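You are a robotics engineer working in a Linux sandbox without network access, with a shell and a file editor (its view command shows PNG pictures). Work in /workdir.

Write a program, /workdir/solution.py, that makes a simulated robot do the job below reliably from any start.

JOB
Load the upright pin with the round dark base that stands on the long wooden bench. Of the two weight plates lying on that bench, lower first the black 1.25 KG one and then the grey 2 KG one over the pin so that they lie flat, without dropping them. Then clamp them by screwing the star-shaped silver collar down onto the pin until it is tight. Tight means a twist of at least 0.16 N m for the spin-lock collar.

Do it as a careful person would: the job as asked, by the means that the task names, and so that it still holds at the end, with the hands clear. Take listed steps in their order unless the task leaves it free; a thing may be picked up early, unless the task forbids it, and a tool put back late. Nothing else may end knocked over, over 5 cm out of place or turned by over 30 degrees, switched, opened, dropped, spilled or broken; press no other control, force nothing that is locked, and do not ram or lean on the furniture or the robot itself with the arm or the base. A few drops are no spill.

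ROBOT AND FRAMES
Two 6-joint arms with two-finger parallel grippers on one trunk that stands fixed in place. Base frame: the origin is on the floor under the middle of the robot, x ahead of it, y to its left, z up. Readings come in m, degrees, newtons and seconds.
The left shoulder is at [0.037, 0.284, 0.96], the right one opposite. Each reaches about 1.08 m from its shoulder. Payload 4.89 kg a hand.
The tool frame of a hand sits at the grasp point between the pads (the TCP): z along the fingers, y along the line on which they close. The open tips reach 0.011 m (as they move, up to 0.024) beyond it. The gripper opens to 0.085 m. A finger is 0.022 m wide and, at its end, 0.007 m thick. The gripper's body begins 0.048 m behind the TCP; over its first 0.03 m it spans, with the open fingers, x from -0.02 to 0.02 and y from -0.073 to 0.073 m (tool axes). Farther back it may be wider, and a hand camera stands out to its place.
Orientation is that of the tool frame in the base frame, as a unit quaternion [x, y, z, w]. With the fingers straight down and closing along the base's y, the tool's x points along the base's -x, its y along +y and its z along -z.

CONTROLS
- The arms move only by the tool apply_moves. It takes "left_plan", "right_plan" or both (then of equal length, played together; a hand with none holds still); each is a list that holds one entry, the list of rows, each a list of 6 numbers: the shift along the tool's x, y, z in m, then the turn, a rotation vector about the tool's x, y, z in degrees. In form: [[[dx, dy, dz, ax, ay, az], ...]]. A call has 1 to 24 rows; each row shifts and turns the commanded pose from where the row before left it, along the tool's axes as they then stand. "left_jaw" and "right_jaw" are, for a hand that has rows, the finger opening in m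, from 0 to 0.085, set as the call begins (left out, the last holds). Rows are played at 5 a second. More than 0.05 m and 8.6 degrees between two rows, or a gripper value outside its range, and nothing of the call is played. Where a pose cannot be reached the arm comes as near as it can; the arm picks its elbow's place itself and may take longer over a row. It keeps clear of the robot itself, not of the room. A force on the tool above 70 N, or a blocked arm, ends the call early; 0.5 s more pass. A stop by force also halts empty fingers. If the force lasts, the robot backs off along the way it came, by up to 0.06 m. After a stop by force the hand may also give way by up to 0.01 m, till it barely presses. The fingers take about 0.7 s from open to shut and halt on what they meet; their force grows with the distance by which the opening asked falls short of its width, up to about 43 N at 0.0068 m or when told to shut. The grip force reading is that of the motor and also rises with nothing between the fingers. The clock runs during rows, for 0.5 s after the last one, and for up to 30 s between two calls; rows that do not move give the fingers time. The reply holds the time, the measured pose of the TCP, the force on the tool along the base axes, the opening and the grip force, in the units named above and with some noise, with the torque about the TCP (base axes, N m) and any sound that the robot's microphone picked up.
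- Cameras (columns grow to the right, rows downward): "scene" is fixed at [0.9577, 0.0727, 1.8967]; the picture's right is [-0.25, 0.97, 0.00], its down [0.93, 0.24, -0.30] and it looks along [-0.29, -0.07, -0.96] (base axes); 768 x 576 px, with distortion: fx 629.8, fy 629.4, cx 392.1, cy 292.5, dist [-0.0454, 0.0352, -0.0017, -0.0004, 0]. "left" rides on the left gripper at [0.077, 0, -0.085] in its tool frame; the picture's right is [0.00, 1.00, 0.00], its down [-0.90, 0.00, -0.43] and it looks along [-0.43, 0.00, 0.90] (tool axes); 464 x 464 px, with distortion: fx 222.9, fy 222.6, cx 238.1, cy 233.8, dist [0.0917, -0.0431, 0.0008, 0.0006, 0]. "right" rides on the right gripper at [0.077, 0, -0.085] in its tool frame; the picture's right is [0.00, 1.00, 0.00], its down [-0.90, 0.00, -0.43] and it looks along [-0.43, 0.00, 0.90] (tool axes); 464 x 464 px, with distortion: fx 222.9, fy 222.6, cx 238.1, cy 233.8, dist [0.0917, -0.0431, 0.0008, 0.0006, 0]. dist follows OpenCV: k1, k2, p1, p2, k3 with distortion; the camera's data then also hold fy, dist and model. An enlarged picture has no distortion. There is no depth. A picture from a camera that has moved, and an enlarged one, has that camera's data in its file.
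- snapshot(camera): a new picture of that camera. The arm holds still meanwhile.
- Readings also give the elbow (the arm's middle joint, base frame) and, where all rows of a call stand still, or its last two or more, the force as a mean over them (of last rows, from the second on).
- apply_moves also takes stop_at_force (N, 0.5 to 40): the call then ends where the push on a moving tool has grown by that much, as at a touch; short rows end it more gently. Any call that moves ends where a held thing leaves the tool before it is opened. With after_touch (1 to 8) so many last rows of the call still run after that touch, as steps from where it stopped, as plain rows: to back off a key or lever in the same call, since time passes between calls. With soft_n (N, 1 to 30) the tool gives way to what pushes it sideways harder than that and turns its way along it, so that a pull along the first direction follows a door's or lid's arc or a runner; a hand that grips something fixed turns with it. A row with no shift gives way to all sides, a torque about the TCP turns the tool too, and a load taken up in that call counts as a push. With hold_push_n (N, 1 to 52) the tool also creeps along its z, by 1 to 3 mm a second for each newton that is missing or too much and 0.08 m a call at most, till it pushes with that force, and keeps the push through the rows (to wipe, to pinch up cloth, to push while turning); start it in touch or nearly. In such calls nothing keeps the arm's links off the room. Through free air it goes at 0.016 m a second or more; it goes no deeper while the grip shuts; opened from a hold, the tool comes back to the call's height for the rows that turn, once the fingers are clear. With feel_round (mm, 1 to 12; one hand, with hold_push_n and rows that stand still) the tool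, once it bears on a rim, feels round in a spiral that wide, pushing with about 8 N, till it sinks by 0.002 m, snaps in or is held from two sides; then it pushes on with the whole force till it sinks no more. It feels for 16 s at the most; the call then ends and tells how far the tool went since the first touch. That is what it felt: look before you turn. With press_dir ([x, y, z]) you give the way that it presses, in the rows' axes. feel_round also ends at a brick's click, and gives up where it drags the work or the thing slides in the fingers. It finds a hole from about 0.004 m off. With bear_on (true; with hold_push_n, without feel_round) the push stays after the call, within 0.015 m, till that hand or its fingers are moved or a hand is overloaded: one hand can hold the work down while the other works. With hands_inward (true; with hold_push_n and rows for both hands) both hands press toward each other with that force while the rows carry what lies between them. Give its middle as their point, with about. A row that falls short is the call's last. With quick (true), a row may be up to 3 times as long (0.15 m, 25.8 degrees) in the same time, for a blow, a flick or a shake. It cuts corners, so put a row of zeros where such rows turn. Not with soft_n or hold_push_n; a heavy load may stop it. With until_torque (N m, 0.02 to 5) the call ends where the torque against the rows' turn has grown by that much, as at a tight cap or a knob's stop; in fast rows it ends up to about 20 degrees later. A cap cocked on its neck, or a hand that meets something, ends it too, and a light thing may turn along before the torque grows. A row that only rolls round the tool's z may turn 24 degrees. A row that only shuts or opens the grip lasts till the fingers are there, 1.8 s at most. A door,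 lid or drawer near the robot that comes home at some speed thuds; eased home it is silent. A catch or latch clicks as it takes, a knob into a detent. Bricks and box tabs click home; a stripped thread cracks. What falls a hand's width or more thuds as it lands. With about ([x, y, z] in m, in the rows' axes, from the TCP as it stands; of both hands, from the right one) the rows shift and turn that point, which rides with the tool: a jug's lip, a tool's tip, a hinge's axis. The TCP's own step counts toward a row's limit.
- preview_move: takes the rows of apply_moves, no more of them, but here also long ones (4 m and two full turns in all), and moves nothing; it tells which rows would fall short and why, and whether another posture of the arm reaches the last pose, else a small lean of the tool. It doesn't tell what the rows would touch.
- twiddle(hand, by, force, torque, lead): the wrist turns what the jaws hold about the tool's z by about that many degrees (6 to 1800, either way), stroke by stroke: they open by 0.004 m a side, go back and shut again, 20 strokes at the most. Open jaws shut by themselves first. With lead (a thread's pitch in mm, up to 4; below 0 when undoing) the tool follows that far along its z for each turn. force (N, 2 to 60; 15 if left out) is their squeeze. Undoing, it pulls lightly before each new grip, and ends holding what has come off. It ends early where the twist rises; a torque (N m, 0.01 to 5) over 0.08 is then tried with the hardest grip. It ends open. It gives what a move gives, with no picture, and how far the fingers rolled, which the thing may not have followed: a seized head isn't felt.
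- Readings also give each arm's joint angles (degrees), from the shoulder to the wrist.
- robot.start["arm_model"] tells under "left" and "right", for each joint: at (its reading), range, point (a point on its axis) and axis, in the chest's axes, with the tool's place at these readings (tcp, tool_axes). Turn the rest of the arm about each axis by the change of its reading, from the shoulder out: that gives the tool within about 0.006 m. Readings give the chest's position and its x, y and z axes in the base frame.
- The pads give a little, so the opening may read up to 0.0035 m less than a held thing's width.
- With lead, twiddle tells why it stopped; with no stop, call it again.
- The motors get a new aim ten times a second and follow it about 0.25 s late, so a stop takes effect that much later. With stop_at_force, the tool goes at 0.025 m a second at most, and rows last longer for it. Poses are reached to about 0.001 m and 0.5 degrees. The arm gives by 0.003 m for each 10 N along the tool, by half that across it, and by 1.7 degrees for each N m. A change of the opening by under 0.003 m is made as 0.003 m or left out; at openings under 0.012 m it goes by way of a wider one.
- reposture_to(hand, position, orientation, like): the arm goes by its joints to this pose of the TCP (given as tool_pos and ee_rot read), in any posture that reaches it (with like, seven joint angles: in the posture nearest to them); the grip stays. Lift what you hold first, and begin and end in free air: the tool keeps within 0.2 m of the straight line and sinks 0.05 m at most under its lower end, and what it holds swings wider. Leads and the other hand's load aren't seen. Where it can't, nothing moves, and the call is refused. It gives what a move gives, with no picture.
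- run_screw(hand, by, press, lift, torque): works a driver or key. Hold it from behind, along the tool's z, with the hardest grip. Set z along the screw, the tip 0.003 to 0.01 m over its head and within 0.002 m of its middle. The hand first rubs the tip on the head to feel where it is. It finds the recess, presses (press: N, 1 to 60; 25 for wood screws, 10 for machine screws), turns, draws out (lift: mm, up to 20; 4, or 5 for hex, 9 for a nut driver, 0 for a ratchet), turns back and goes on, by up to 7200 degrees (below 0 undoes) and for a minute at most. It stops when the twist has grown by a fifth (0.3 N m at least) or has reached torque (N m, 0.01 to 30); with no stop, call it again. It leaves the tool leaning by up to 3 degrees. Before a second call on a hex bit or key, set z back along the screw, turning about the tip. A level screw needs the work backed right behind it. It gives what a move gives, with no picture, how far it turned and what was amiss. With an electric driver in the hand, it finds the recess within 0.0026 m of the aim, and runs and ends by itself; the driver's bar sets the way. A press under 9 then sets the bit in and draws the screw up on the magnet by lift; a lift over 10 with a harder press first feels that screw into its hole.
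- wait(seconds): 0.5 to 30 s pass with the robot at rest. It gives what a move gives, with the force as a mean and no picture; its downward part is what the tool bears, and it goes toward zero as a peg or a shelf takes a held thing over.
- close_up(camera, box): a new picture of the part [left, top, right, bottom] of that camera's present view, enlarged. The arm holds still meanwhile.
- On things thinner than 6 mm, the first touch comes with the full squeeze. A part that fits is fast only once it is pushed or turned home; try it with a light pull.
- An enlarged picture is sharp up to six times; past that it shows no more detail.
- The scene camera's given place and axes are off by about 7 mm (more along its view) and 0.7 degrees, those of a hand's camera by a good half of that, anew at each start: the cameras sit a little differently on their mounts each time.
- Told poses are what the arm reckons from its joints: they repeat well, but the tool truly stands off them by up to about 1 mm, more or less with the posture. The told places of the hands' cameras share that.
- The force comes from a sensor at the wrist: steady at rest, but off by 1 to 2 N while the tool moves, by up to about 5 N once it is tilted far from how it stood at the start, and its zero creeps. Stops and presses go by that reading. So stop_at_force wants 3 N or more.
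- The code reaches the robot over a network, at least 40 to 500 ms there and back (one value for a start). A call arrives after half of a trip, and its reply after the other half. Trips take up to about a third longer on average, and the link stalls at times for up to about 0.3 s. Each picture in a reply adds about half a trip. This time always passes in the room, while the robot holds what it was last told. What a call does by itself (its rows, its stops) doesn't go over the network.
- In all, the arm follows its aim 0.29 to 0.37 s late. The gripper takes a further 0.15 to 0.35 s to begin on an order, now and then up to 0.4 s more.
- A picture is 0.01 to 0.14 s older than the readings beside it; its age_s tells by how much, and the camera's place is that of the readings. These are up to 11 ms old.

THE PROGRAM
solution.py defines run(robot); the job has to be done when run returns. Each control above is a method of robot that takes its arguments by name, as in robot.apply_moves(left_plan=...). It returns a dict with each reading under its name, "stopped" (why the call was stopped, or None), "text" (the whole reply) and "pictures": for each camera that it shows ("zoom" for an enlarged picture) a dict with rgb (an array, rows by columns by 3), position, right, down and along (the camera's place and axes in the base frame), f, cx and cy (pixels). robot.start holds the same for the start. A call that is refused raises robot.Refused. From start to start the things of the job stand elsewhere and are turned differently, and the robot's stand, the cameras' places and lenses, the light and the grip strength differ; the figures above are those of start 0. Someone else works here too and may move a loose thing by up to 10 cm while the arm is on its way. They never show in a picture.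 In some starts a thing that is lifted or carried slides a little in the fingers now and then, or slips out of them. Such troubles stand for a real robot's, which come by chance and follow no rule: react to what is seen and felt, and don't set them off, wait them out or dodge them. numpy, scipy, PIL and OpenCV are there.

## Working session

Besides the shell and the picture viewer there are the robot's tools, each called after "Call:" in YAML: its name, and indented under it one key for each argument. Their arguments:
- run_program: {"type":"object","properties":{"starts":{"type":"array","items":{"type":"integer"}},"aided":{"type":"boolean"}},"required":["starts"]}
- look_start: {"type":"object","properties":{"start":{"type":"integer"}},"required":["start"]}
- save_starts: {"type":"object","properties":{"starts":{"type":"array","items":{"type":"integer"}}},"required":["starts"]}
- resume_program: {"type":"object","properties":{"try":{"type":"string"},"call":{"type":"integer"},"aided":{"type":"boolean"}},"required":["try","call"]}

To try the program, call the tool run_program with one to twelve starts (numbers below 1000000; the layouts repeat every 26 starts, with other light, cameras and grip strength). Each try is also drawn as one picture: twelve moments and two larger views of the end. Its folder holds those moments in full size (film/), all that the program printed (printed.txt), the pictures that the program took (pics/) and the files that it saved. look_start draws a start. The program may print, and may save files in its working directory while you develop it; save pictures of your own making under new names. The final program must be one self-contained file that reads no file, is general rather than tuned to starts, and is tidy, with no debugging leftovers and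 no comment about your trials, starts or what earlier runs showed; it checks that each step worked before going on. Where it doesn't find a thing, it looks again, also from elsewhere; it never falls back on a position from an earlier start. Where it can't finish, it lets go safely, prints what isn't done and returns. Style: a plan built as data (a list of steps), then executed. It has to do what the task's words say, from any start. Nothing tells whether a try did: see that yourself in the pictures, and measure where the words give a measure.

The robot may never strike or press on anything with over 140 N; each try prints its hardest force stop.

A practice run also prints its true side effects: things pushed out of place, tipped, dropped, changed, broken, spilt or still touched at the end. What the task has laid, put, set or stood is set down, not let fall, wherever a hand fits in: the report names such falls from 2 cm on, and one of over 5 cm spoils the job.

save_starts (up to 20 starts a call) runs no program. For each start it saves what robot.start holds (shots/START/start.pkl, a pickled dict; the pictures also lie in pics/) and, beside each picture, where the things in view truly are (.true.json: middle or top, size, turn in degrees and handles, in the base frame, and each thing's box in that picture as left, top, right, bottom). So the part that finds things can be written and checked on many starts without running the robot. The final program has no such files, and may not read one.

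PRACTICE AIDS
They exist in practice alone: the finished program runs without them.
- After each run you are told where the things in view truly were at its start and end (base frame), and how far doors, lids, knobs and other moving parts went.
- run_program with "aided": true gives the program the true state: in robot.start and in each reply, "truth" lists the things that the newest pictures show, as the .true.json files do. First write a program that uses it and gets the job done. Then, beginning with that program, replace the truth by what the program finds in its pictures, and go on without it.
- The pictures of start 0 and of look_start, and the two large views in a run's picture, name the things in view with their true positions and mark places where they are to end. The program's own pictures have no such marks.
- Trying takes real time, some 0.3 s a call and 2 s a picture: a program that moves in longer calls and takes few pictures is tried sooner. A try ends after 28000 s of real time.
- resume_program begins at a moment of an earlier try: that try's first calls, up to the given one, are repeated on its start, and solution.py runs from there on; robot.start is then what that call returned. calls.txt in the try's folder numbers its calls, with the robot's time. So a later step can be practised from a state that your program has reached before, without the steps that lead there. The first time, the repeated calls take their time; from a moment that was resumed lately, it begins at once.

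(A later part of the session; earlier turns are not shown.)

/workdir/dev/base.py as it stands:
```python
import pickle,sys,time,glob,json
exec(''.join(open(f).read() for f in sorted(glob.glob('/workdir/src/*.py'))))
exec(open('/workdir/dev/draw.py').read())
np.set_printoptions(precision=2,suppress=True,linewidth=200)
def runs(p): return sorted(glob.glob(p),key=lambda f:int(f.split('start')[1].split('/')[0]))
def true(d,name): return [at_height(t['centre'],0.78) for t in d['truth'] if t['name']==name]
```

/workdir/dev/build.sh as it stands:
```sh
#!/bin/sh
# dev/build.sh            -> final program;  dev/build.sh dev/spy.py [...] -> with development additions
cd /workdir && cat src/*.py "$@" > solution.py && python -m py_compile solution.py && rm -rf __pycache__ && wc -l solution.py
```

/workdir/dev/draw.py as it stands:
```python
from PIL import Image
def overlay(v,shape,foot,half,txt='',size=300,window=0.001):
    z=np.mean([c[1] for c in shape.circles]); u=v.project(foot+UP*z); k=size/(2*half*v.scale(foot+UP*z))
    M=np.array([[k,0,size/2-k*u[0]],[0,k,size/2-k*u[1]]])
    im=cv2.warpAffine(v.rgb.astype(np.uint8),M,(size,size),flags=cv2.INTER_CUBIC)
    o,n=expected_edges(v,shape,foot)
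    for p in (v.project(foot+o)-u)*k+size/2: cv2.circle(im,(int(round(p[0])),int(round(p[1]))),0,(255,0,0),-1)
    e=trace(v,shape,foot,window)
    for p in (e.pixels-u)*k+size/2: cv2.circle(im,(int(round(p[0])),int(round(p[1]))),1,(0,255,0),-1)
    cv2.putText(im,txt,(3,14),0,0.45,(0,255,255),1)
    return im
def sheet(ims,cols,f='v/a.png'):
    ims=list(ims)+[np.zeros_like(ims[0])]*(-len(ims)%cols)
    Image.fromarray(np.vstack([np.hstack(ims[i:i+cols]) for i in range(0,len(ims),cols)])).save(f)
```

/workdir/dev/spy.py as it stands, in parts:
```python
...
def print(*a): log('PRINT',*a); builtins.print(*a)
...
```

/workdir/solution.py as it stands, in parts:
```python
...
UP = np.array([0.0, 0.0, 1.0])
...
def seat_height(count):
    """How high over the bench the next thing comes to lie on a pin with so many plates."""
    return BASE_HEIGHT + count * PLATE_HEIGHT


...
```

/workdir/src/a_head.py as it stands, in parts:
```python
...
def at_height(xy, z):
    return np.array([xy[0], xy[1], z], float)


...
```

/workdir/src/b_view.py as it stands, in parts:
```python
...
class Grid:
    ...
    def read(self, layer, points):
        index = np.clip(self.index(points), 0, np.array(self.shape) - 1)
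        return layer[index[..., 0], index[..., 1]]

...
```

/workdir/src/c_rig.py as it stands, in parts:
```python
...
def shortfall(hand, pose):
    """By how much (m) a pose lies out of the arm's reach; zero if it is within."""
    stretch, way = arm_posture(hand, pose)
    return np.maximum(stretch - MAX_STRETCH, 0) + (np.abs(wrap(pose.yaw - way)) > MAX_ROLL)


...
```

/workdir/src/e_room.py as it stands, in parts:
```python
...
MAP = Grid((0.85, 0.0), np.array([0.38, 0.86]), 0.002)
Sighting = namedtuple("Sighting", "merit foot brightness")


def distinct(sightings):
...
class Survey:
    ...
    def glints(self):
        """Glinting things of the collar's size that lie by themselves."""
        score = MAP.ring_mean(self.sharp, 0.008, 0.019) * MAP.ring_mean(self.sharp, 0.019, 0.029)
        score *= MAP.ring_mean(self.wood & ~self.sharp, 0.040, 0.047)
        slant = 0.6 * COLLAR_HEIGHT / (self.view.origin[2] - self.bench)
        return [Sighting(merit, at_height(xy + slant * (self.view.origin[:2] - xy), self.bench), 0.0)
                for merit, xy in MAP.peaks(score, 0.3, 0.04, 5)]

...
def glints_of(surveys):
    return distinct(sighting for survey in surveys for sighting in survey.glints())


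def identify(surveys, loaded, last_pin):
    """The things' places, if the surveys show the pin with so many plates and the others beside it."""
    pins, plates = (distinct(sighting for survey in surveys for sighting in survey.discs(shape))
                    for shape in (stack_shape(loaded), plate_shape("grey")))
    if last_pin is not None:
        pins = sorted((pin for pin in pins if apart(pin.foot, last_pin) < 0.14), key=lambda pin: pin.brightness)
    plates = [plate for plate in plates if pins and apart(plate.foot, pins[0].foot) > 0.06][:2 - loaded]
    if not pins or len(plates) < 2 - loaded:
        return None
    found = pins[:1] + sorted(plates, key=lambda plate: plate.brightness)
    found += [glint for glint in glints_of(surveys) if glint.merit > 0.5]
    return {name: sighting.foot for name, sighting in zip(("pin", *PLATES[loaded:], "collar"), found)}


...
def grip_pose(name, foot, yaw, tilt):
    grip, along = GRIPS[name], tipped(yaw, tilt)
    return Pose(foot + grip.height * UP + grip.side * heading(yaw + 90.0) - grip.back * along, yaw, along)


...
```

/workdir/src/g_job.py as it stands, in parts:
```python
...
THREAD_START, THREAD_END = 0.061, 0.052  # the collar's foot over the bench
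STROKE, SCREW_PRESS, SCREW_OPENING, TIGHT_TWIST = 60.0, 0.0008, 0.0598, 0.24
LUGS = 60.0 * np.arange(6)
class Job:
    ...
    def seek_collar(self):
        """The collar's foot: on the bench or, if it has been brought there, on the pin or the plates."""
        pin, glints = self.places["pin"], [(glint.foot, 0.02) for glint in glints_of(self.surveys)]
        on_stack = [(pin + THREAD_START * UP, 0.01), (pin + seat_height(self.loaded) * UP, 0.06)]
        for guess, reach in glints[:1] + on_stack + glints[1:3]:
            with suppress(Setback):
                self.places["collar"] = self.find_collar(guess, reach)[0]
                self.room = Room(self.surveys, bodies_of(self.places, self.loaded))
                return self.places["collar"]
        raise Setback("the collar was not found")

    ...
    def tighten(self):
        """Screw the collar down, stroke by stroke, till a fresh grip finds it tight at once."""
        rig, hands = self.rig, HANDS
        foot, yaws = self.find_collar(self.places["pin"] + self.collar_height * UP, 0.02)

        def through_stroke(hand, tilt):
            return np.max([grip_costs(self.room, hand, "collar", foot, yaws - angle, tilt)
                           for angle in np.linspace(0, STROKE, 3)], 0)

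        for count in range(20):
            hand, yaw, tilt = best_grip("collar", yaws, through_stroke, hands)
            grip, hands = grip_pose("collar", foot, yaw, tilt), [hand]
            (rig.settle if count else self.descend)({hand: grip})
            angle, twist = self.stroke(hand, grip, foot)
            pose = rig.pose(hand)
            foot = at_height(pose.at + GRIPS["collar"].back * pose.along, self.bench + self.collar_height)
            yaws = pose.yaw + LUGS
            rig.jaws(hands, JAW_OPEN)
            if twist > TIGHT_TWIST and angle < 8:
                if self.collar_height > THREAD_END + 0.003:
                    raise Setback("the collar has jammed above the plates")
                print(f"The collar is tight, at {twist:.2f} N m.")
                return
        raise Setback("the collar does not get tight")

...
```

```bash
cd /workdir; cut -c1-230 runs/020_start4/log.txt | grep -v TEXT
```

```text
   0    0.0 STEP misplace
   3  361.7   identify 2 ok pin 1.00(0.897,0.056,-1.0) | P  | C 0.74(0.873,-0.075,0.0) 0.46(1.054,-0.009,0.0) 0.44(1.052,0.093,0.0)
   3  361.7   take_stock 2 {'pin': [0.897, 0.056], 'collar': [0.873, -0.075]} [('P', [0.895, 0.056, 0.8], 19.0, 0), ('pin', [0.895, 0.057, 0.819], 18.0, 0), ('P', [0.895, 0.058, 0.82], 158.0, 0)]
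   3  361.7 find_collar [ 0.8733 -0.075   0.7797] 0.02
   5  368.0   locate r0.013 n1 [ 0.8699 -0.0694  0.7797] m0.85 moved [-3.4  5.6] err col[-0.1  0.6]
   5  368.0   best_grip right 419.66521883425906 8
   9  381.4   shut right collar 0.0619 [ 0.8691 -0.0707  0.802 ] [ 0.2  0.  -0.1]
  14  397.1   touch_down True 3 [0.8761 0.0064 0.8522] [-0.3 -0.3  0.3] 0.0619
  14  397.1 let_go
  17  406.8 STEP put the collar on the pin
  20  410.5   identify 2 ok pin 1.00(0.894,0.057,-1.1) | P  | C 0.49(1.054,-0.009,0.0) 0.44(1.052,0.093,0.0) 0.41(0.910,-0.030,0.0)
  20  410.5   take_stock 2 {'pin': [0.894, 0.057]} [('P', [0.895, 0.056, 0.8], 19.0, 0), ('pin', [0.895, 0.057, 0.819], 18.0, 0), ('P', [0.895, 0.058, 0.82], 158.0, 0)]
  20  410.5 seek_collar
  20  410.5 find_collar [ 1.0544 -0.0086  0.7797] 0.02
  23  421.7   locate r0.013 n1 [1.0657 0.007  0.7797] m0.60 moved [11.3 15.5] err 
  23  421.7 find_collar [0.8938 0.0572 0.8407] 0.01
  26  431.0   locate r0.013 n1 [0.8844 0.0561 0.8407] m0.33 moved [-9.4 -1. ] err P[-10.6   0.1] pin[-10.6  -0.9] P[-10.6  -1.9]
  26  431.0 find_collar [0.8938 0.0572 0.8297] 0.06
  28  433.5   locate r0.013 n1 [0.8784 0.0064 0.8297] m0.90 moved [-15.4 -50.8] err col[ 0.4 -0.6]
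  28  433.5 find_pin
  30  436.0   locate r0.078 n1 [0.8952 0.0568 0.7797] m0.96 moved [ 1.4 -0.4] err P[0.2 0.8] pin[ 0.2 -0.2] P[ 0.2 -1.2]
  31  436.0   locate r0.012 n1 [0.8951 0.057  0.7797] m1.00 moved [-0.1  0.2] err P[0.1 1. ] pin[ 0.1 -0. ] P[ 0.1 -1. ]
  31  436.0 find_collar [0.8784 0.0064 0.8297] 0.02
  33  439.4   locate r0.013 n1 [0.8784 0.0069 0.8297] m0.92 moved [-0.1  0.5] err col[ 0.4 -0.1]
  33  439.4   best_grip right 418.7747032441549 15
  37  452.8   shut right collar 0.0619 [0.8765 0.0046 0.8514] [ 1.4 -0.6  0. ]
  38  454.5 slip_on right
  41  464.0   touch_down True 4 [0.8912 0.0569 0.8632] [-0.5  1.6 -3.5] 0.0619
  42  466.7 find_collar [0.8951 0.057  0.8407] 0.005
  46  475.5   locate r0.013 n1 [0.8962 0.056  0.8407] m0.77 moved [ 1.1 -1. ] err P[ 1.2 -0. ] pin[ 1.2 -0. ] P[ 1.2 -1. ] col[ 1.2 -0. ]
  46  475.5 STEP put the collar on the pin
  49  480.2   identify 2 ok pin 1.00(0.897,0.056,-1.0) | P  | C 0.46(1.056,-0.007,0.0) 0.44(1.000,0.583,0.0) 0.43(1.050,0.095,0.0)
  49  480.2   take_stock 2 {'pin': [0.897, 0.056]} [('P', [0.895, 0.056, 0.8], 19.0, 0), ('pin', [0.895, 0.056, 0.819], 17.0, 0), ('P', [0.895, 0.057, 0.82], 158.0, 0), ('col', [0.895, 0.056, 0.852], -130.0, 0)]
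  49  480.2 seek_collar
  49  480.2 find_collar [ 1.0563 -0.0066  0.7797] 0.02
  52  491.1   locate r0.013 n1 [1.0618 0.004  0.7797] m0.50 moved [ 5.5 10.6] err 
  52  491.1 find_collar [0.8966 0.0556 0.8407] 0.01
  55  500.2   locate r0.013 n1 [0.8964 0.0557 0.8407] m0.84 moved [-0.3  0.1] err P[ 1.4 -0.3] pin[ 1.4 -0.3] P[ 1.4 -1.3] col[ 1.4 -0.3]
  55  500.2 STEP screw the collar tight
  58  504.6   identify 2 ok pin 1.00(0.897,0.056,-1.0) | P  | C 0.46(1.050,-0.009,0.0) 0.43(1.052,0.093,0.0) 0.41(1.006,0.676,0.0)
  58  504.6   take_stock 2 {'pin': [0.897, 0.056]} [('P', [0.895, 0.056, 0.8], 19.0, 0), ('pin', [0.895, 0.056, 0.819], 17.0, 0), ('P', [0.895, 0.057, 0.82], 158.0, 0), ('col', [0.895, 0.056, 0.852], -130.0, 0)]
  58  504.6 find_collar [0.8969 0.0559 0.8407] 0.02
  60  511.0   locate r0.013 n1 [0.8961 0.0555 0.8407] m0.81 moved [-0.7 -0.4] err P[ 1.1 -0.5] pin[ 1.1 -0.5] P[ 1.1 -1.5] col[ 1.1 -0.5]
  60  511.0   best_grip left 380.80791643279827 8
  64  521.5   shut left collar 0.0619 [0.8944 0.0554 0.8624] [0.1 0.1 0.5]
  67  528.9   stroke [60.    0.05] 0.06 [0.8946 0.0568 0.8616] [-2.4  2.6  2.3] 0.0619
  68  532.2   best_grip left 20.406568728479712 8
  71  540.4   shut left collar 0.0619 [0.8942 0.056  0.8615] [ 3.3  0.9 -0.3]
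  74  547.9   stroke [60.    0.06] 0.059 [0.8947 0.0566 0.8604] [ 1.2 -0.4  3.6] 0.0619
  75  550.7   best_grip left 20.51464277832202 8
  78  559.2   shut left collar 0.0619 [0.894  0.0555 0.8605] [0.  0.1 0.1]
  81  566.6   stroke [60.    0.04] 0.058 [0.8943 0.0567 0.8594] [-1.8  2.3  2.2] 0.0619
  82  569.4   best_grip left 20.51464277832202 8
  84  576.0   shut left collar 0.0619 [0.8946 0.0556 0.8594] [-0.1  0.1  0. ]
  87  583.6   stroke [60.    0.04] 0.057 [0.8947 0.0565 0.8582] [ 0.9 -0.8  3.4] 0.0619
  88  586.5   best_grip left 20.25955382680514 8
  90  593.4   shut left collar 0.0619 [0.894  0.0555 0.8589] [-2.8  3.3  2.1]
  93  601.0   stroke [60.    0.05] 0.056 [0.8944 0.0568 0.8578] [-2.6  2.2  3.5] 0.0619
  94  604.1   best_grip left 20.514642778322013 8
  97  612.6   shut left collar 0.0619 [0.8945 0.0553 0.8576] [ 3.6  0.4 -0.2]
 100  620.1   stroke [60.    0.04] 0.055 [0.8944 0.0566 0.8565] [ 1.3 -0.9  3.3] 0.0619
 101  622.9   best_grip left 20.25955382680514 8
 103  629.2   shut left collar 0.0619 [0.894  0.0553 0.8566] [ 0.4  0.1 -0.1]
 106  636.8   stroke [60.    0.05] 0.054 [0.8946 0.0569 0.8555] [ 1.1 -0.8  2.9] 0.0619
 107  639.9   best_grip left 20.406568728479712 8
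 109  646.3   shut left collar 0.0619 [0.8942 0.0554 0.8552] [ 0.4  0.  -0.1]
 112  654.0   stroke [60.    0.06] 0.053 [0.8945 0.0567 0.8543] [ 0.7 -0.6  2.7] 0.0619
 113  656.7   best_grip left 20.3676431672772 8
 115  663.2   shut left collar 0.0619 [0.8946 0.0557 0.8549] [ 0.3 -0.1  0.3]
 124  686.0   stroke [60.   0.2] 0.052 [0.895  0.0564 0.8537] [ 0.2 -0.2  0.3] 0.0619
 125  689.0   best_grip left 20.66146467196588 8
 129  699.2   shut left collar 0.0619 [0.8949 0.0554 0.8541] [-2.8  3.1  0.2]
 131  704.1   stroke [10.    0.28] 0.052 [0.895  0.0555 0.8539] [-2.8  2.2  2.3] 0.0619
 132  707.3   best_grip left 11.386908214691701 8
 135  714.0   shut left collar 0.0619 [0.8947 0.0556 0.8535] [ 0.3 -0.4  0. ]
 136  716.7   stroke [5.   0.26] 0.052 [0.8947 0.0557 0.8534] [ 0.7 -0.8  2.5] 0.0619
 137  719.6 PRINT The collar is tight, at 0.26 N m.
 137  719.6 let_go
 140  729.0 PRINT Done.
 140  729.0 END [('P', [0.895, 0.055, 0.8], 19.0, 0), ('pin', [0.895, 0.056, 0.819], 17.0, 0), ('P', [0.895, 0.057, 0.82], 157.0, 0)] [('P', [0.895, 0.055, 0.8], 19.0, 0), ('pin', [0.895, 0.056, 0.819], 17.0, 0), ('P', [0.895, 0.0
```

```bash
cd /workdir; for r in runs/018_*; do echo $r $(grep -E ' scr |shut .* collar' $r/log.txt | tail -22 | awk '{ if ($3=="shut") printf "| "; else printf "%s:%s ", $4+0, $NF}'); tail -1 $r/log.txt | grep -o "('col[^)]*)" | head -1;  grep -o "('col[^)]*)" $r/log.txt | tail -2 | tr '\n' ' '; echo; done; cat > dev/t1.py <<'E'
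exec(open('dev/base.py').read())
for y in (0,0.1,0.2,0.4):
  for name in('collar','pin'):
    print(y,name,max(x for x in np.arange(0.8,1.2,0.005) if min(max(shortfall('left',p),shortfall('left',p.at_height(0.89))) for yaw in range(-40,41,10) for p in [grip_pose(name,np.array([x,y,0.78]),float(yaw),30)])==0))
E
python dev/t1.py
```

```text
runs/018_start14 20:0.05 40:0.04 60:0.05 | 20:0.05 40:0.04 60:0.05 | 20:0.03 40:0.04 60:0.04 | 20:0.0 25:0.04 30:0.03 35:0.07 40:0.13 45:0.17 50:0.23 55:0.28 | 5:0.3
('col', [0.863, 0.129, 0.852], -39.0, 0) 
runs/018_start18 20:0.03 40:0.03 60:0.04 | 20:0.02 40:0.04 60:0.04 | 20:0.03 40:0.02 60:0.05 | 20:0.02 25:0.02 30:0.03 35:0.05 40:0.12 45:0.16 50:0.22 55:0.29 | 5:0.29
('col', [0.87, -0.071, 0.791], -91.0, 0) ('col', [0.863, 0.047, 0.852], 171.0, 0) 
runs/018_start22 20:0.05 40:0.06 60:0.06 | 20:0.06 40:0.04 60:0.07 | 20:0.0 40:0.01 60:0.02 | 20:0.03 25:0.01 30:0.03 35:0.08 40:0.14 45:0.17 50:0.24 55:0.28 | 5:0.31
('col', [0.71, 0.046, 0.852], -110.0, 0) 
runs/018_start3 20:0.01 40:0.04 60:0.03 | 20:0.04 40:0.04 60:0.04 | 20:0.04 40:0.03 60:0.02 | 20:0.05 25:0.03 30:0.04 35:0.09 40:0.14 45:0.18 50:0.24 55:0.29 | 5:0.26
('col', [0.785, 0.053, 0.852], -71.0, 0) 
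runs/018_start4 20:0.06 40:0.06 60:0.05 | 20:0.03 40:0.03 60:0.03 | 20:0.0 40:0.05 60:0.04 | 20:0.01 25:0.03 30:0.03 35:0.08 40:0.14 45:0.18 50:0.23 55:0.26 | 5:0.29
('col', [0.895, 0.057, 0.852], -130.0, 0) 
runs/018_start5 20:0.04 40:0.04 60:0.06 | 20:0.01 40:0.04 60:0.03 | 20:0.03 40:0.04 60:0.03 | 20:0.03 25:0.02 30:0.04 35:0.06 40:0.12 45:0.19 50:0.22 55:0.29 | 5:0.32
('col', [0.87, -0.07, 0.791], -90.0, 0) ('col', [0.765, 0.121, 0.852], -59.0, 0) 
runs/018_start6 | 20:0.02 40:0.03 60:0.04 | 20:0.03 40:0.03 60:-0.01 | 20:0.03 40:0.01 60:0.03 | 20:0.0 25:0.05 30:0.04 35:0.1 40:0.15 45:0.21 50:0.26 | 5:0.26
('col', [0.703, 0.111, 0.852], -59.0, 0) 
runs/018_start8 | 20:0.02 40:0.04 60:0.02 | 20:0.03 40:0.05 60:0.01 | 20:0.03 40:0.04 60:0.04 | 20:0.05 25:0.03 30:0.04 35:0.08 40:0.15 45:0.19 50:0.26 | 5:0.29
('col', [0.856, 0.175, 0.852], -100.0, 0) 
0 collar 0.9900000000000002
0 pin 0.9900000000000002
0.1 collar 1.0300000000000002
0.1 pin 1.0250000000000004
0.2 collar 1.0600000000000003
0.2 pin 1.0550000000000002
0.4 collar 1.0800000000000003
0.4 pin 1.0800000000000003
```

```bash
cd /workdir; python - <<'E'
def sub(f,a,b):
    s=open(f).read(); assert s.count(a)==1,(f,a,s.count(a)); open(f,'w').write(s.replace(a,b))
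g='src/g_job.py'
sub(g,'''        pin, glints = self.places["pin"], [(glint.foot, 0.02) for glint in glints_of(self.surveys)]
        on_stack = [(pin + THREAD_START * UP, 0.01), (pin + seat_height(self.loaded) * UP, 0.06)]
        for guess, reach in glints[:1] + on_stack + glints[1:3]:
''','''        guesses = [(glint.merit, glint.foot, 0.02) for glint in glints_of(self.surveys)]
        guesses += [(SURE_GLINT, self.places["pin"] + height * UP, reach)
                    for height, reach in ((THREAD_START, 0.01), (seat_height(self.loaded), 0.06))]
        for _, guess, reach in sorted(guesses, key=lambda guess: -guess[0])[:5]:
''')
sub('src/e_room.py','if glint.merit > 0.5]','if glint.merit > SURE_GLINT]')
sub('src/e_room.py','''Sighting = namedtuple("Sighting", "merit foot brightness")
''','''Sighting = namedtuple("Sighting", "merit foot brightness")
SURE_GLINT = 0.53  # the merit from which a glint is taken for the collar
''')
sub(g,'0.0598, 0.24','0.0598, 0.27')
sub(g,'and angle < 8:','and angle <= 10:')
E
dev/build.sh dev/spy.py; cp solution.py /tmp/sol_dev.py
```

```text
1220 solution.py
```

Call:
run_program:
  starts: [35,36,37,39,41,42,43,45,46,50,51,27]

```text
start 35: the program ran to its end; ended at 123 s after 68 calls; force stops 0; side effects: none; picture: runs/021_start35/film.png
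truly, at the start (base frame, m): weight plate middle [0.84, 0.278, 0.79], turned 58.0 degrees; loading pin middle [0.809, 0.052, 0.819], turned -164.0 degrees; weight plate middle [0.842, -0.387, 0.79], turned -151.0 degrees
truly, at the end (base frame, m): weight plate middle [0.84, 0.278, 0.79], turned 58.0 degrees; loading pin middle [0.809, 0.052, 0.819], turned -164.0 degrees; weight plate middle [0.842, -0.387, 0.79], turned -151.0 degrees
truly, parts that move: cream keyboard second control key slides from 0 (shut) to 4 (open) mm: -0 at the start, -0 to -0 on the way, -0 at the end; cream keyboard menu key slides from 0 (shut) to 4 (open) mm: -0 at the start, -0 to -0 on the way, -0 at the end; cream keyboard fn key slides from 0 (shut) to 4 (open) mm: -0 at the start, -0 to -0 on the way, -0 at the end; cream keyboard second shift key slides from 0 (shut) to 4 (open) mm: -0 at the start, -0 to -0 on the way, -0 at the end; cream keyboard second alt key slides from 0 (shut) to 4 (open) mm: -0 at the start, -0 to -0 on the way, -0 at the end; cream keyboard query key slides from 0 (shut) to 4 (open) mm: -0 at the start, -0 to -0 on the way, -0 at the end; cream keyboard dot key slides from 0 (shut) to 4 (open) mm: -0 at the start, -0 to -0 on the way, -0 at the end
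calibrate the hand cameras: the pin and the plates were not all found
calibrate the hand cameras: the pin and the plates were not all found
calibrate the hand cameras: the pin and the plates were not all found
calibrate the hand cameras: the pin and the plates were not all found
calibrate the hand cameras: the pin and the plates were not all found
calibrate the hand cameras: the pin and the plates were not all found
Not done: calibrate the hand cameras; lay the black 1.25 kg plate over the pin; lay the grey 2 kg plate over the pin; put the collar on the pin; screw the collar tight

start 36: the program ran to its end; ended at 558 s after 262 calls; force stops 0; side effects: none; picture: runs/021_start36/film.png
truly, at the start (base frame, m): weight plate middle [0.822, 0.408, 0.79], turned -76.0 degrees; loading pin middle [0.828, 0.161, 0.819], turned -52.0 degrees; weight plate middle [0.766, -0.336, 0.79], turned 64.0 degrees; cream keyboard space key middle [0.976, 0.392, 0.806], slid to -0.0 (shut 0.0, open 0.004); cream keyboard second alt key middle [0.976, 0.321, 0.806], slid to -0.0 (shut 0.0, open 0.004); cream keyboard fn key middle [0.976, 0.297, 0.806], slid to -0.0 (shut 0.0, open 0.004); cream keyboard menu key middle [0.976, 0.273, 0.806], slid to -0.0 (shut 0.0, open 0.004); cream keyboard alt key middle [0.976, 0.463, 0.806], slid to -0.0 (shut 0.0, open 0.004); cream keyboard n key middle [0.995, 0.375, 0.806], slid to -0.0 (shut 0.0, open 0.004); cream keyboard m key middle [0.995, 0.356, 0.806], slid to -0.0 (shut 0.0, open 0.004); cream keyboard b key middle [0.995, 0.394, 0.806], slid to -0.0 (shut 0.0, open 0.004); cream keyboard comma key middle [0.995, 0.337, 0.806], slid to -0.0 (shut 0.0, open 0.004); cream keyboard v key middle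 [0.995, 0.413, 0.806], slid to -0.0 (shut 0.0, open 0.004); cream keyboard dot key middle [0.995, 0.318, 0.806], slid to -0.0 (shut 0.0, open 0.004); cream keyboard second control key middle [0.976, 0.249, 0.806], slid to -0.0 (shut 0.0, open 0.004); cream keyboard sys key middle [0.976, 0.487, 0.806], slid to -0.0 (shut 0.0, open 0.004)
truly, at the end (base frame, m): weight plate middle [0.827, 0.162, 0.8], turned -76.0 degrees; loading pin middle [0.828, 0.161, 0.819], turned -53.0 degrees; weight plate middle [0.827, 0.162, 0.82], turned 64.0 degrees
truly, parts that move: cream keyboard space key slides from 0 (shut) to 4 (open) mm: -0 at the start, -0 to -0 on the way, -0 at the end; cream keyboard second alt key slides from 0 (shut) to 4 (open) mm: -0 at the start, -0 to -0 on the way, -0 at the end; cream keyboard fn key slides from 0 (shut) to 4 (open) mm: -0 at the start, -0 to -0 on the way, -0 at the end; cream keyboard menu key slides from 0 (shut) to 4 (open) mm: -0 at the start, -0 to -0 on the way, -0 at the end; cream keyboard alt key slides from 0 (shut) to 4 (open) mm: -0 at the start, -0 to -0 on the way, -0 at the end; cream keyboard n key slides from 0 (shut) to 4 (open) mm: -0 at the start, -0 to -0 on the way, -0 at the end; cream keyboard m key slides from 0 (shut) to 4 (open) mm: -0 at the start, -0 to -0 on the way, -0 at the end; cream keyboard b key slides from 0 (shut) to 4 (open) mm: -0 at the start, -0 to -0 on the way, -0 at the end
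The collar is tight, at 0.47 N m.
Done.

start 37: the program ran to its end; ended at 653 s after 261 calls; force stops 0; side effects: none; picture: runs/021_start37/film.png
truly, at the start (base frame, m): weight plate middle [0.799, 0.412, 0.79], turned -129.0 degrees; loading pin middle [0.795, 0.086, 0.819], turned -73.0 degrees; weight plate middle [0.767, -0.387, 0.79], turned 66.0 degrees; spin-lock collar middle [0.87, -0.02, 0.791], turned -90.0 degrees
truly, at the end (base frame, m): weight plate middle [0.794, 0.086, 0.8], turned -129.0 degrees; loading pin middle [0.795, 0.086, 0.819], turned -74.0 degrees; weight plate middle [0.795, 0.087, 0.82], turned 66.0 degrees
truly, parts that move: cream keyboard second control key slides from 0 (shut) to 4 (open) mm: -0 at the start, -0 to -0 on the way, -0 at the end; cream keyboard menu key slides from 0 (shut) to 4 (open) mm: -0 at the start, -0 to -0 on the way, -0 at the end; cream keyboard second shift key slides from 0 (shut) to 4 (open) mm: -0 at the start, -0 to -0 on the way, -0 at the end; cream keyboard fn key slides from 0 (shut) to 4 (open) mm: -0 at the start, -0 to -0 on the way, -0 at the end; cream keyboard second alt key slides from 0 (shut) to 4 (open) mm: -0 at the start, -0 to -0 on the way, -0 at the end; cream keyboard query key slides from 0 (shut) to 4 (open) mm: -0 at the start, -0 to -0 on the way, -0 at the end; battery tester test button slides from 0 (shut) to 2 (open) mm: -0 at the start, -0 to -0 on the way, -0 at the end; cream keyboard slash key slides from 0 (shut) to 4 (open) mm: -0 at the start, -0 to -0 on the way, -0 at the end
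The collar is tight, at 0.30 N m.
Done.

start 39: the program ran to its end; ended at 514 s after 246 calls; force stops 0; side effects: none; picture: runs/021_start39/film.png
truly, at the start (base frame, m): weight plate middle [0.831, 0.324, 0.79], turned 26.0 degrees; loading pin middle [0.755, 0.031, 0.819], turned -37.0 degrees; weight plate middle [0.83, -0.225, 0.79], turned -52.0 degrees; spin-lock collar middle [0.87, -0.07, 0.791], turned -90.0 degrees
truly, at the end (base frame, m): weight plate middle [0.755, 0.032, 0.8], turned 25.0 degrees; loading pin middle [0.755, 0.031, 0.819], turned -37.0 degrees; weight plate middle [0.754, 0.032, 0.82], turned -51.0 degrees
truly, parts that move: cream keyboard second control key slides from 0 (shut) to 4 (open) mm: -0 at the start, -0 to -0 on the way, -0 at the end; cream keyboard menu key slides from 0 (shut) to 4 (open) mm: -0 at the start, -0 to -0 on the way, -0 at the end; cream keyboard second shift key slides from 0 (shut) to 4 (open) mm: -0 at the start, -0 to -0 on the way, -0 at the end; cream keyboard fn key slides from 0 (shut) to 4 (open) mm: -0 at the start, -0 to -0 on the way, -0 at the end; cream keyboard second alt key slides from 0 (shut) to 4 (open) mm: -0 at the start, -0 to -0 on the way, -0 at the end; cream keyboard query key slides from 0 (shut) to 4 (open) mm: -0 at the start, -0 to -0 on the way, -0 at the end; cream keyboard dot key slides from 0 (shut) to 4 (open) mm: -0 at the start, -0 to -0 on the way, -0 at the end; cream keyboard quote key slides from 0 (shut) to 4 (open) mm: -0 at the start, -0 to -0 on the way, -0 at the end
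The collar is tight, at 0.64 N m.
Done.

start 41: the program ran to its end; ended at 773 s after 353 calls; force stops 0; side effects: none; picture: runs/021_start41/film.png
truly, at the start (base frame, m): weight plate middle [0.745, 0.381, 0.79], turned -179.0 degrees; loading pin middle [0.846, 0.06, 0.819], turned 31.0 degrees; weight plate middle [0.702, -0.463, 0.79], turned 92.0 degrees; cream keyboard space key middle [0.926, 0.342, 0.806], slid to -0.0 (shut 0.0, open 0.004); cream keyboard second alt key middle [0.926, 0.27, 0.806], slid to -0.0 (shut 0.0, open 0.004); cream keyboard alt key middle [0.926, 0.413, 0.806], slid to -0.0 (shut 0.0, open 0.004); cream keyboard fn key middle [0.926, 0.247, 0.806], slid to -0.0 (shut 0.0, open 0.004); cream keyboard sys key middle [0.926, 0.437, 0.806], slid to -0.0 (shut 0.0, open 0.004); cream keyboard b key middle [0.945, 0.344, 0.806], slid to -0.0 (shut 0.0, open 0.004); cream keyboard n key middle [0.945, 0.325, 0.806], slid to -0.0 (shut 0.0, open 0.004); cream keyboard v key middle [0.945, 0.363, 0.806], slid to -0.0 (shut 0.0, open 0.004); cream keyboard m key middle [0.945, 0.306, 0.806], slid to -0.0 (shut 0.0, open 0.004); cream keyboard menu key middle [0.926, 0.223, 0.806], slid to -0.0 (shut 0.0, open 0.004); cream keyboard c key middle [0.945, 0.382, 0.806], slid to -0.0 (shut 0.0, open 0.004); cream keyboard comma key middle [0.945, 0.287, 0.806], slid to -0.0 (shut 0.0, open 0.004); cream keyboard x key middle [0.945, 0.401, 0.806], slid to -0.0 (shut 0.0, open 0.004)
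truly, at the end (base frame, m): weight plate middle [0.845, 0.06, 0.8], turned -179.0 degrees; loading pin middle [0.846, 0.06, 0.819], turned 30.0 degrees; weight plate middle [0.845, 0.059, 0.82], turned 92.0 degrees
truly, parts that move: cream keyboard space key slides from 0 (shut) to 4 (open) mm: -0 at the start, -0 to -0 on the way, -0 at the end; cream keyboard second alt key slides from 0 (shut) to 4 (open) mm: -0 at the start, -0 to -0 on the way, -0 at the end; cream keyboard alt key slides from 0 (shut) to 4 (open) mm: -0 at the start, -0 to -0 on the way, -0 at the end; cream keyboard fn key slides from 0 (shut) to 4 (open) mm: -0 at the start, -0 to -0 on the way, -0 at the end; cream keyboard sys key slides from 0 (shut) to 4 (open) mm: -0 at the start, -0 to -0 on the way, -0 at the end; cream keyboard b key slides from 0 (shut) to 4 (open) mm: -0 at the start, -0 to -0 on the way, -0 at the end; cream keyboard n key slides from 0 (shut) to 4 (open) mm: -0 at the start, -0 to -0 on the way, -0 at the end; cream keyboard v key slides from 0 (shut) to 4 (open) mm: -0 at the start, -0 to -0 on the way, -0 at the end
screw the collar tight: stopped in row 7 (left hand): the held thing left the tool; the commanded pose is now the measured one
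screw the collar tight: stopped in row 6 (left hand): the held thing left the tool; the commanded pose is now the measured one
screw the collar tight: stopped in row 4 (left hand): the held thing left the tool; the commanded pose is now the measured one
screw the collar tight: stopped in row 7 (left hand): the held thing left the tool; the commanded pose is now the measured one
screw the collar tight: stopped in row 4 (left hand): the held thing left the tool; the commanded pose is now the measured one
screw the collar tight: stopped in row 4 (left hand): the held thing left the tool; the commanded pose is now the measured one
Not done: screw the collar tight

start 42: the program ran to its end; ended at 531 s after 259 calls; force stops 0; side effects: none; picture: runs/021_start42/film.png
truly, at the start (base frame, m): weight plate middle [0.806, 0.4, 0.79], turned -71.0 degrees; loading pin middle [0.738, 0.06, 0.819], turned 162.0 degrees; weight plate middle [0.821, -0.454, 0.79], turned -94.0 degrees
truly, at the end (base frame, m): weight plate middle [0.736, 0.059, 0.8], turned -72.0 degrees; loading pin middle [0.738, 0.06, 0.819], turned 162.0 degrees; weight plate middle [0.737, 0.06, 0.82], turned -93.0 degrees
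truly, parts that move: cream keyboard second control key slides from 0 (shut) to 4 (open) mm: -0 at the start, -0 to -0 on the way, -0 at the end; cream keyboard menu key slides from 0 (shut) to 4 (open) mm: -0 at the start, -0 to -0 on the way, -0 at the end; cream keyboard fn key slides from 0 (shut) to 4 (open) mm: -0 at the start, -0 to -0 on the way, -0 at the end; cream keyboard second shift key slides from 0 (shut) to 4 (open) mm: -0 at the start, -0 to -0 on the way, -0 at the end; cream keyboard second alt key slides from 0 (shut) to 4 (open) mm: -0 at the start, -0 to -0 on the way, -0 at the end; cream keyboard query key slides from 0 (shut) to 4 (open) mm: -0 at the start, -0 to -0 on the way, -0 at the end; cream keyboard dot key slides from 0 (shut) to 4 (open) mm: -0 at the start, -0 to -0 on the way, -0 at the end; cream keyboard quote key slides from 0 (shut) to 4 (open) mm: -0 at the start, -0 to -0 on the way, -0 at the end
The collar is tight, at 0.28 N m.
Done.

start 43: the program ran to its end; ended at 517 s after 274 calls; force stops 0; side effects: none; picture: runs/021_start43/film.png
truly, at the start (base frame, m): weight plate middle [0.824, 0.403, 0.79], turned 92.0 degrees; loading pin middle [0.782, 0.133, 0.819], turned -26.0 degrees; weight plate middle [0.838, -0.386, 0.79], turned -172.0 degrees; spin-lock collar middle [0.87, -0.07, 0.791], turned -90.0 degrees
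truly, at the end (base frame, m): weight plate middle [0.782, 0.133, 0.8], turned 91.0 degrees; loading pin middle [0.782, 0.132, 0.819], turned -26.0 degrees; weight plate middle [0.78, 0.134, 0.82], turned -172.0 degrees
truly, parts that move: cream keyboard second control key slides from 0 (shut) to 4 (open) mm: -0 at the start, -0 to -0 on the way, -0 at the end; cream keyboard menu key slides from 0 (shut) to 4 (open) mm: -0 at the start, -0 to -0 on the way, -0 at the end; cream keyboard fn key slides from 0 (shut) to 4 (open) mm: -0 at the start, -0 to -0 on the way, -0 at the end; cream keyboard second shift key slides from 0 (shut) to 4 (open) mm: -0 at the start, -0 to -0 on the way, -0 at the end; cream keyboard second alt key slides from 0 (shut) to 4 (open) mm: -0 at the start, -0 to -0 on the way, -0 at the end; cream keyboard query key slides from 0 (shut) to 4 (open) mm: -0 at the start, -0 to -0 on the way, -0 at the end; cream keyboard dot key slides from 0 (shut) to 4 (open) mm: -0 at the start, -0 to -0 on the way, -0 at the end; cream keyboard comma key slides from 0 (shut) to 4 (open) mm: -0 at the start, -0 to -0 on the way, -0 at the end
The collar is tight, at 0.33 N m.
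Done.

start 45: the program ran to its end; ended at 583 s after 250 calls; force stops 0; side effects: none; picture: runs/021_start45/film.png
truly, at the start (base frame, m): weight plate middle [0.764, 0.318, 0.79], turned 22.0 degrees; loading pin middle [0.757, 0.022, 0.819], turned -151.0 degrees; weight plate middle [0.823, -0.33, 0.79], turned -162.0 degrees; spin-lock collar middle [0.87, -0.12, 0.791], turned -90.0 degrees
truly, at the end (base frame, m): weight plate middle [0.757, 0.022, 0.8], turned 21.0 degrees; loading pin middle [0.757, 0.022, 0.819], turned -151.0 degrees; weight plate middle [0.757, 0.022, 0.82], turned -163.0 degrees
truly, parts that move: cream keyboard second control key slides from 0 (shut) to 4 (open) mm: -0 at the start, -0 to -0 on the way, -0 at the end; cream keyboard menu key slides from 0 (shut) to 4 (open) mm: -0 at the start, -0 to -0 on the way, -0 at the end; cream keyboard fn key slides from 0 (shut) to 4 (open) mm: -0 at the start, -0 to -0 on the way, -0 at the end; cream keyboard second shift key slides from 0 (shut) to 4 (open) mm: -0 at the start, -0 to -0 on the way, -0 at the end; cream keyboard second alt key slides from 0 (shut) to 4 (open) mm: -0 at the start, -0 to -0 on the way, -0 at the end; cream keyboard query key slides from 0 (shut) to 4 (open) mm: -0 at the start, -0 to -0 on the way, -0 at the end; cream keyboard dot key slides from 0 (shut) to 4 (open) mm: -0 at the start, -0 to -0 on the way, -0 at the end; cream keyboard quote key slides from 0 (shut) to 4 (open) mm: -0 at the start, -0 to -0 on the way, -0 at the end
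The collar is tight, at 0.29 N m.
Done.

start 46: the program ran to its end; ended at 502 s after 253 calls; force stops 0; side effects: none; picture: runs/021_start46/film.png
truly, at the start (base frame, m): weight plate middle [0.814, 0.32, 0.79], turned 147.0 degrees; loading pin middle [0.737, -0.024, 0.819], turned 163.0 degrees; weight plate middle [0.781, -0.275, 0.79], turned -55.0 degrees
truly, at the end (base frame, m): weight plate middle [0.737, -0.024, 0.8], turned 145.0 degrees; loading pin middle [0.737, -0.024, 0.819], turned 163.0 degrees; weight plate middle [0.737, -0.023, 0.82], turned -55.0 degrees
truly, parts that move: cream keyboard second control key slides from 0 (shut) to 4 (open) mm: -0 at the start, -0 to -0 on the way, -0 at the end; cream keyboard menu key slides from 0 (shut) to 4 (open) mm: -0 at the start, -0 to -0 on the way, -0 at the end; cream keyboard second shift key slides from 0 (shut) to 4 (open) mm: -0 at the start, -0 to -0 on the way, -0 at the end; cream keyboard fn key slides from 0 (shut) to 4 (open) mm: -0 at the start, -0 to -0 on the way, -0 at the end; battery tester test button slides from 0 (shut) to 2 (open) mm: -0 at the start, -0 to -0 on the way, -0 at the end; cream keyboard second alt key slides from 0 (shut) to 4 (open) mm: -0 at the start, -0 to -0 on the way, -0 at the end; cream keyboard query key slides from 0 (shut) to 4 (open) mm: -0 at the start, -0 to -0 on the way, -0 at the end; cream keyboard space key slides from 0 (shut) to 4 (open) mm: -0 at the start, -0 to -0 on the way, -0 at the end
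The collar is tight, at 0.30 N m.
Done.

start 50: the program ran to its end; ended at 564 s after 252 calls; force stops 0; side effects: none; picture: runs/021_start50/film.png
truly, at the start (base frame, m): weight plate middle [0.82, 0.312, 0.79], turned 95.0 degrees; loading pin middle [0.808, 0.097, 0.819], turned 34.0 degrees; weight plate middle [0.817, -0.451, 0.79], turned -34.0 degrees; spin-lock collar middle [0.87, -0.07, 0.791], turned -90.0 degrees
truly, at the end (base frame, m): weight plate middle [0.807, 0.095, 0.8], turned 93.0 degrees; loading pin middle [0.808, 0.096, 0.819], turned 34.0 degrees; weight plate middle [0.808, 0.095, 0.82], turned -34.0 degrees
truly, parts that move: cream keyboard second control key slides from 0 (shut) to 4 (open) mm: -0 at the start, -0 to -0 on the way, -0 at the end; cream keyboard menu key slides from 0 (shut) to 4 (open) mm: -0 at the start, -0 to -0 on the way, -0 at the end; cream keyboard fn key slides from 0 (shut) to 4 (open) mm: -0 at the start, -0 to -0 on the way, -0 at the end; cream keyboard second shift key slides from 0 (shut) to 4 (open) mm: -0 at the start, -0 to -0 on the way, -0 at the end; cream keyboard second alt key slides from 0 (shut) to 4 (open) mm: -0 at the start, -0 to -0 on the way, -0 at the end; cream keyboard query key slides from 0 (shut) to 4 (open) mm: -0 at the start, -0 to -0 on the way, -0 at the end; cream keyboard dot key slides from 0 (shut) to 4 (open) mm: -0 at the start, -0 to -0 on the way, -0 at the end; cream keyboard quote key slides from 0 (shut) to 4 (open) mm: -0 at the start, -0 to -0 on the way, -0 at the end
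The collar is tight, at 0.30 N m.
Done.

start 51: the program ran to its end; ended at 532 s after 258 calls; force stops 0; side effects: none; picture: runs/021_start51/film.png
truly, at the start (base frame, m): weight plate middle [0.782, 0.398, 0.79], turned -103.0 degrees; loading pin middle [0.808, 0.034, 0.819], turned -71.0 degrees; weight plate middle [0.828, -0.48, 0.79], turned -155.0 degrees; spin-lock collar middle [0.87, -0.12, 0.791], turned -90.0 degrees; cream keyboard space key middle [0.976, 0.292, 0.806], slid to -0.0 (shut 0.0, open 0.004); cream keyboard alt key middle [0.976, 0.363, 0.806], slid to -0.0 (shut 0.0, open 0.004)
truly, at the end (base frame, m): weight plate middle [0.807, 0.033, 0.8], turned -104.0 degrees; loading pin middle [0.808, 0.034, 0.819], turned -71.0 degrees; weight plate middle [0.807, 0.034, 0.82], turned -154.0 degrees
truly, parts that move: cream keyboard space key slides from 0 (shut) to 4 (open) mm: -0 at the start, -0 to -0 on the way, -0 at the end; cream keyboard alt key slides from 0 (shut) to 4 (open) mm: -0 at the start, -0 to -0 on the way, -0 at the end; cream keyboard second control key slides from 0 (shut) to 4 (open) mm: -0 at the start, -0 to -0 on the way, -0 at the end; cream keyboard menu key slides from 0 (shut) to 4 (open) mm: -0 at the start, -0 to -0 on the way, -0 at the end; cream keyboard fn key slides from 0 (shut) to 4 (open) mm: -0 at the start, -0 to -0 on the way, -0 at the end; cream keyboard second shift key slides from 0 (shut) to 4 (open) mm: -0 at the start, -0 to -0 on the way, -0 at the end; cream keyboard second alt key slides from 0 (shut) to 4 (open) mm: -0 at the start, -0 to -0 on the way, -0 at the end; cream keyboard query key slides from 0 (shut) to 4 (open) mm: -0 at the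 start, -0 to -0 on the way, -0 at the end
The collar is tight, at 0.29 N m.
Done.

start 27: the program ran to its end; ended at 119 s after 68 calls; force stops 0; side effects: none; picture: runs/021_start27/film.png
truly, at the start (base frame, m): weight plate middle [0.793, 0.417, 0.79], turned -86.0 degrees; loading pin middle [0.805, 0.011, 0.819], turned -145.0 degrees; weight plate middle [0.832, -0.504, 0.79], turned -133.0 degrees; cream keyboard fn key middle [0.976, 0.197, 0.806], slid to -0.0 (shut 0.0, open 0.004); cream keyboard second alt key middle [0.976, 0.22, 0.806], slid to -0.0 (shut 0.0, open 0.004); cream keyboard menu key middle [0.976, 0.173, 0.806], slid to -0.0 (shut 0.0, open 0.004); cream keyboard second control key middle [0.976, 0.149, 0.806], slid to -0.0 (shut 0.0, open 0.004); cream keyboard space key middle [0.976, 0.292, 0.806], slid to -0.0 (shut 0.0, open 0.004); cream keyboard query key middle [0.995, 0.199, 0.806], slid to -0.0 (shut 0.0, open 0.004); cream keyboard dot key middle [0.995, 0.218, 0.806], slid to -0.0 (shut 0.0, open 0.004); cream keyboard comma key middle [0.995, 0.237, 0.806], slid to -0.0 (shut 0.0, open 0.004); cream keyboard second shift key middle [0.995, 0.163, 0.806], slid to -0.0 (shut 0.0, open 0.004); cream keyboard m key middle [0.995, 0.256, 0.806], slid to -0.0 (shut 0.0, open 0.004); cream keyboard n key middle [0.995, 0.275, 0.806], slid to -0.0 (shut 0.0, open 0.004); thumb screw middle [0.97, 0.1, 0.786], turned 30.0 degrees; cream keyboard b key middle [0.995, 0.294, 0.806], slid to -0.0 (shut 0.0, open 0.004)
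truly, at the end (base frame, m): weight plate middle [0.793, 0.417, 0.79], turned -86.0 degrees; loading pin middle [0.805, 0.011, 0.819], turned -145.0 degrees; weight plate middle [0.832, -0.504, 0.79], turned -133.0 degrees
truly, parts that move: cream keyboard fn key slides from 0 (shut) to 4 (open) mm: -0 at the start, -0 to -0 on the way, -0 at the end; cream keyboard second alt key slides from 0 (shut) to 4 (open) mm: -0 at the start, -0 to -0 on the way, -0 at the end; cream keyboard menu key slides from 0 (shut) to 4 (open) mm: -0 at the start, -0 to -0 on the way, -0 at the end; cream keyboard second control key slides from 0 (shut) to 4 (open) mm: -0 at the start, -0 to -0 on the way, -0 at the end; cream keyboard space key slides from 0 (shut) to 4 (open) mm: -0 at the start, -0 to -0 on the way, -0 at the end; cream keyboard query key slides from 0 (shut) to 4 (open) mm: -0 at the start, -0 to -0 on the way, -0 at the end; cream keyboard dot key slides from 0 (shut) to 4 (open) mm: -0 at the start, -0 to -0 on the way, -0 at the end; cream keyboard comma key slides from 0 (shut) to 4 (open) mm: -0 at the start, -0 to -0 on the way, -0 at the end
calibrate the hand cameras: the pin and the plates were not all found
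calibrate the hand cameras: the pin and the plates were not all found
calibrate the hand cameras: the pin and the plates were not all found
calibrate the hand cameras: the pin and the plates were not all found
calibrate the hand cameras: the pin and the plates were not all found
calibrate the hand cameras: the pin and the plates were not all found
Not done: calibrate the hand cameras; lay the black 1.25 kg plate over the pin; lay the grey 2 kg plate over the pin; put the collar on the pin; screw the collar tight
```

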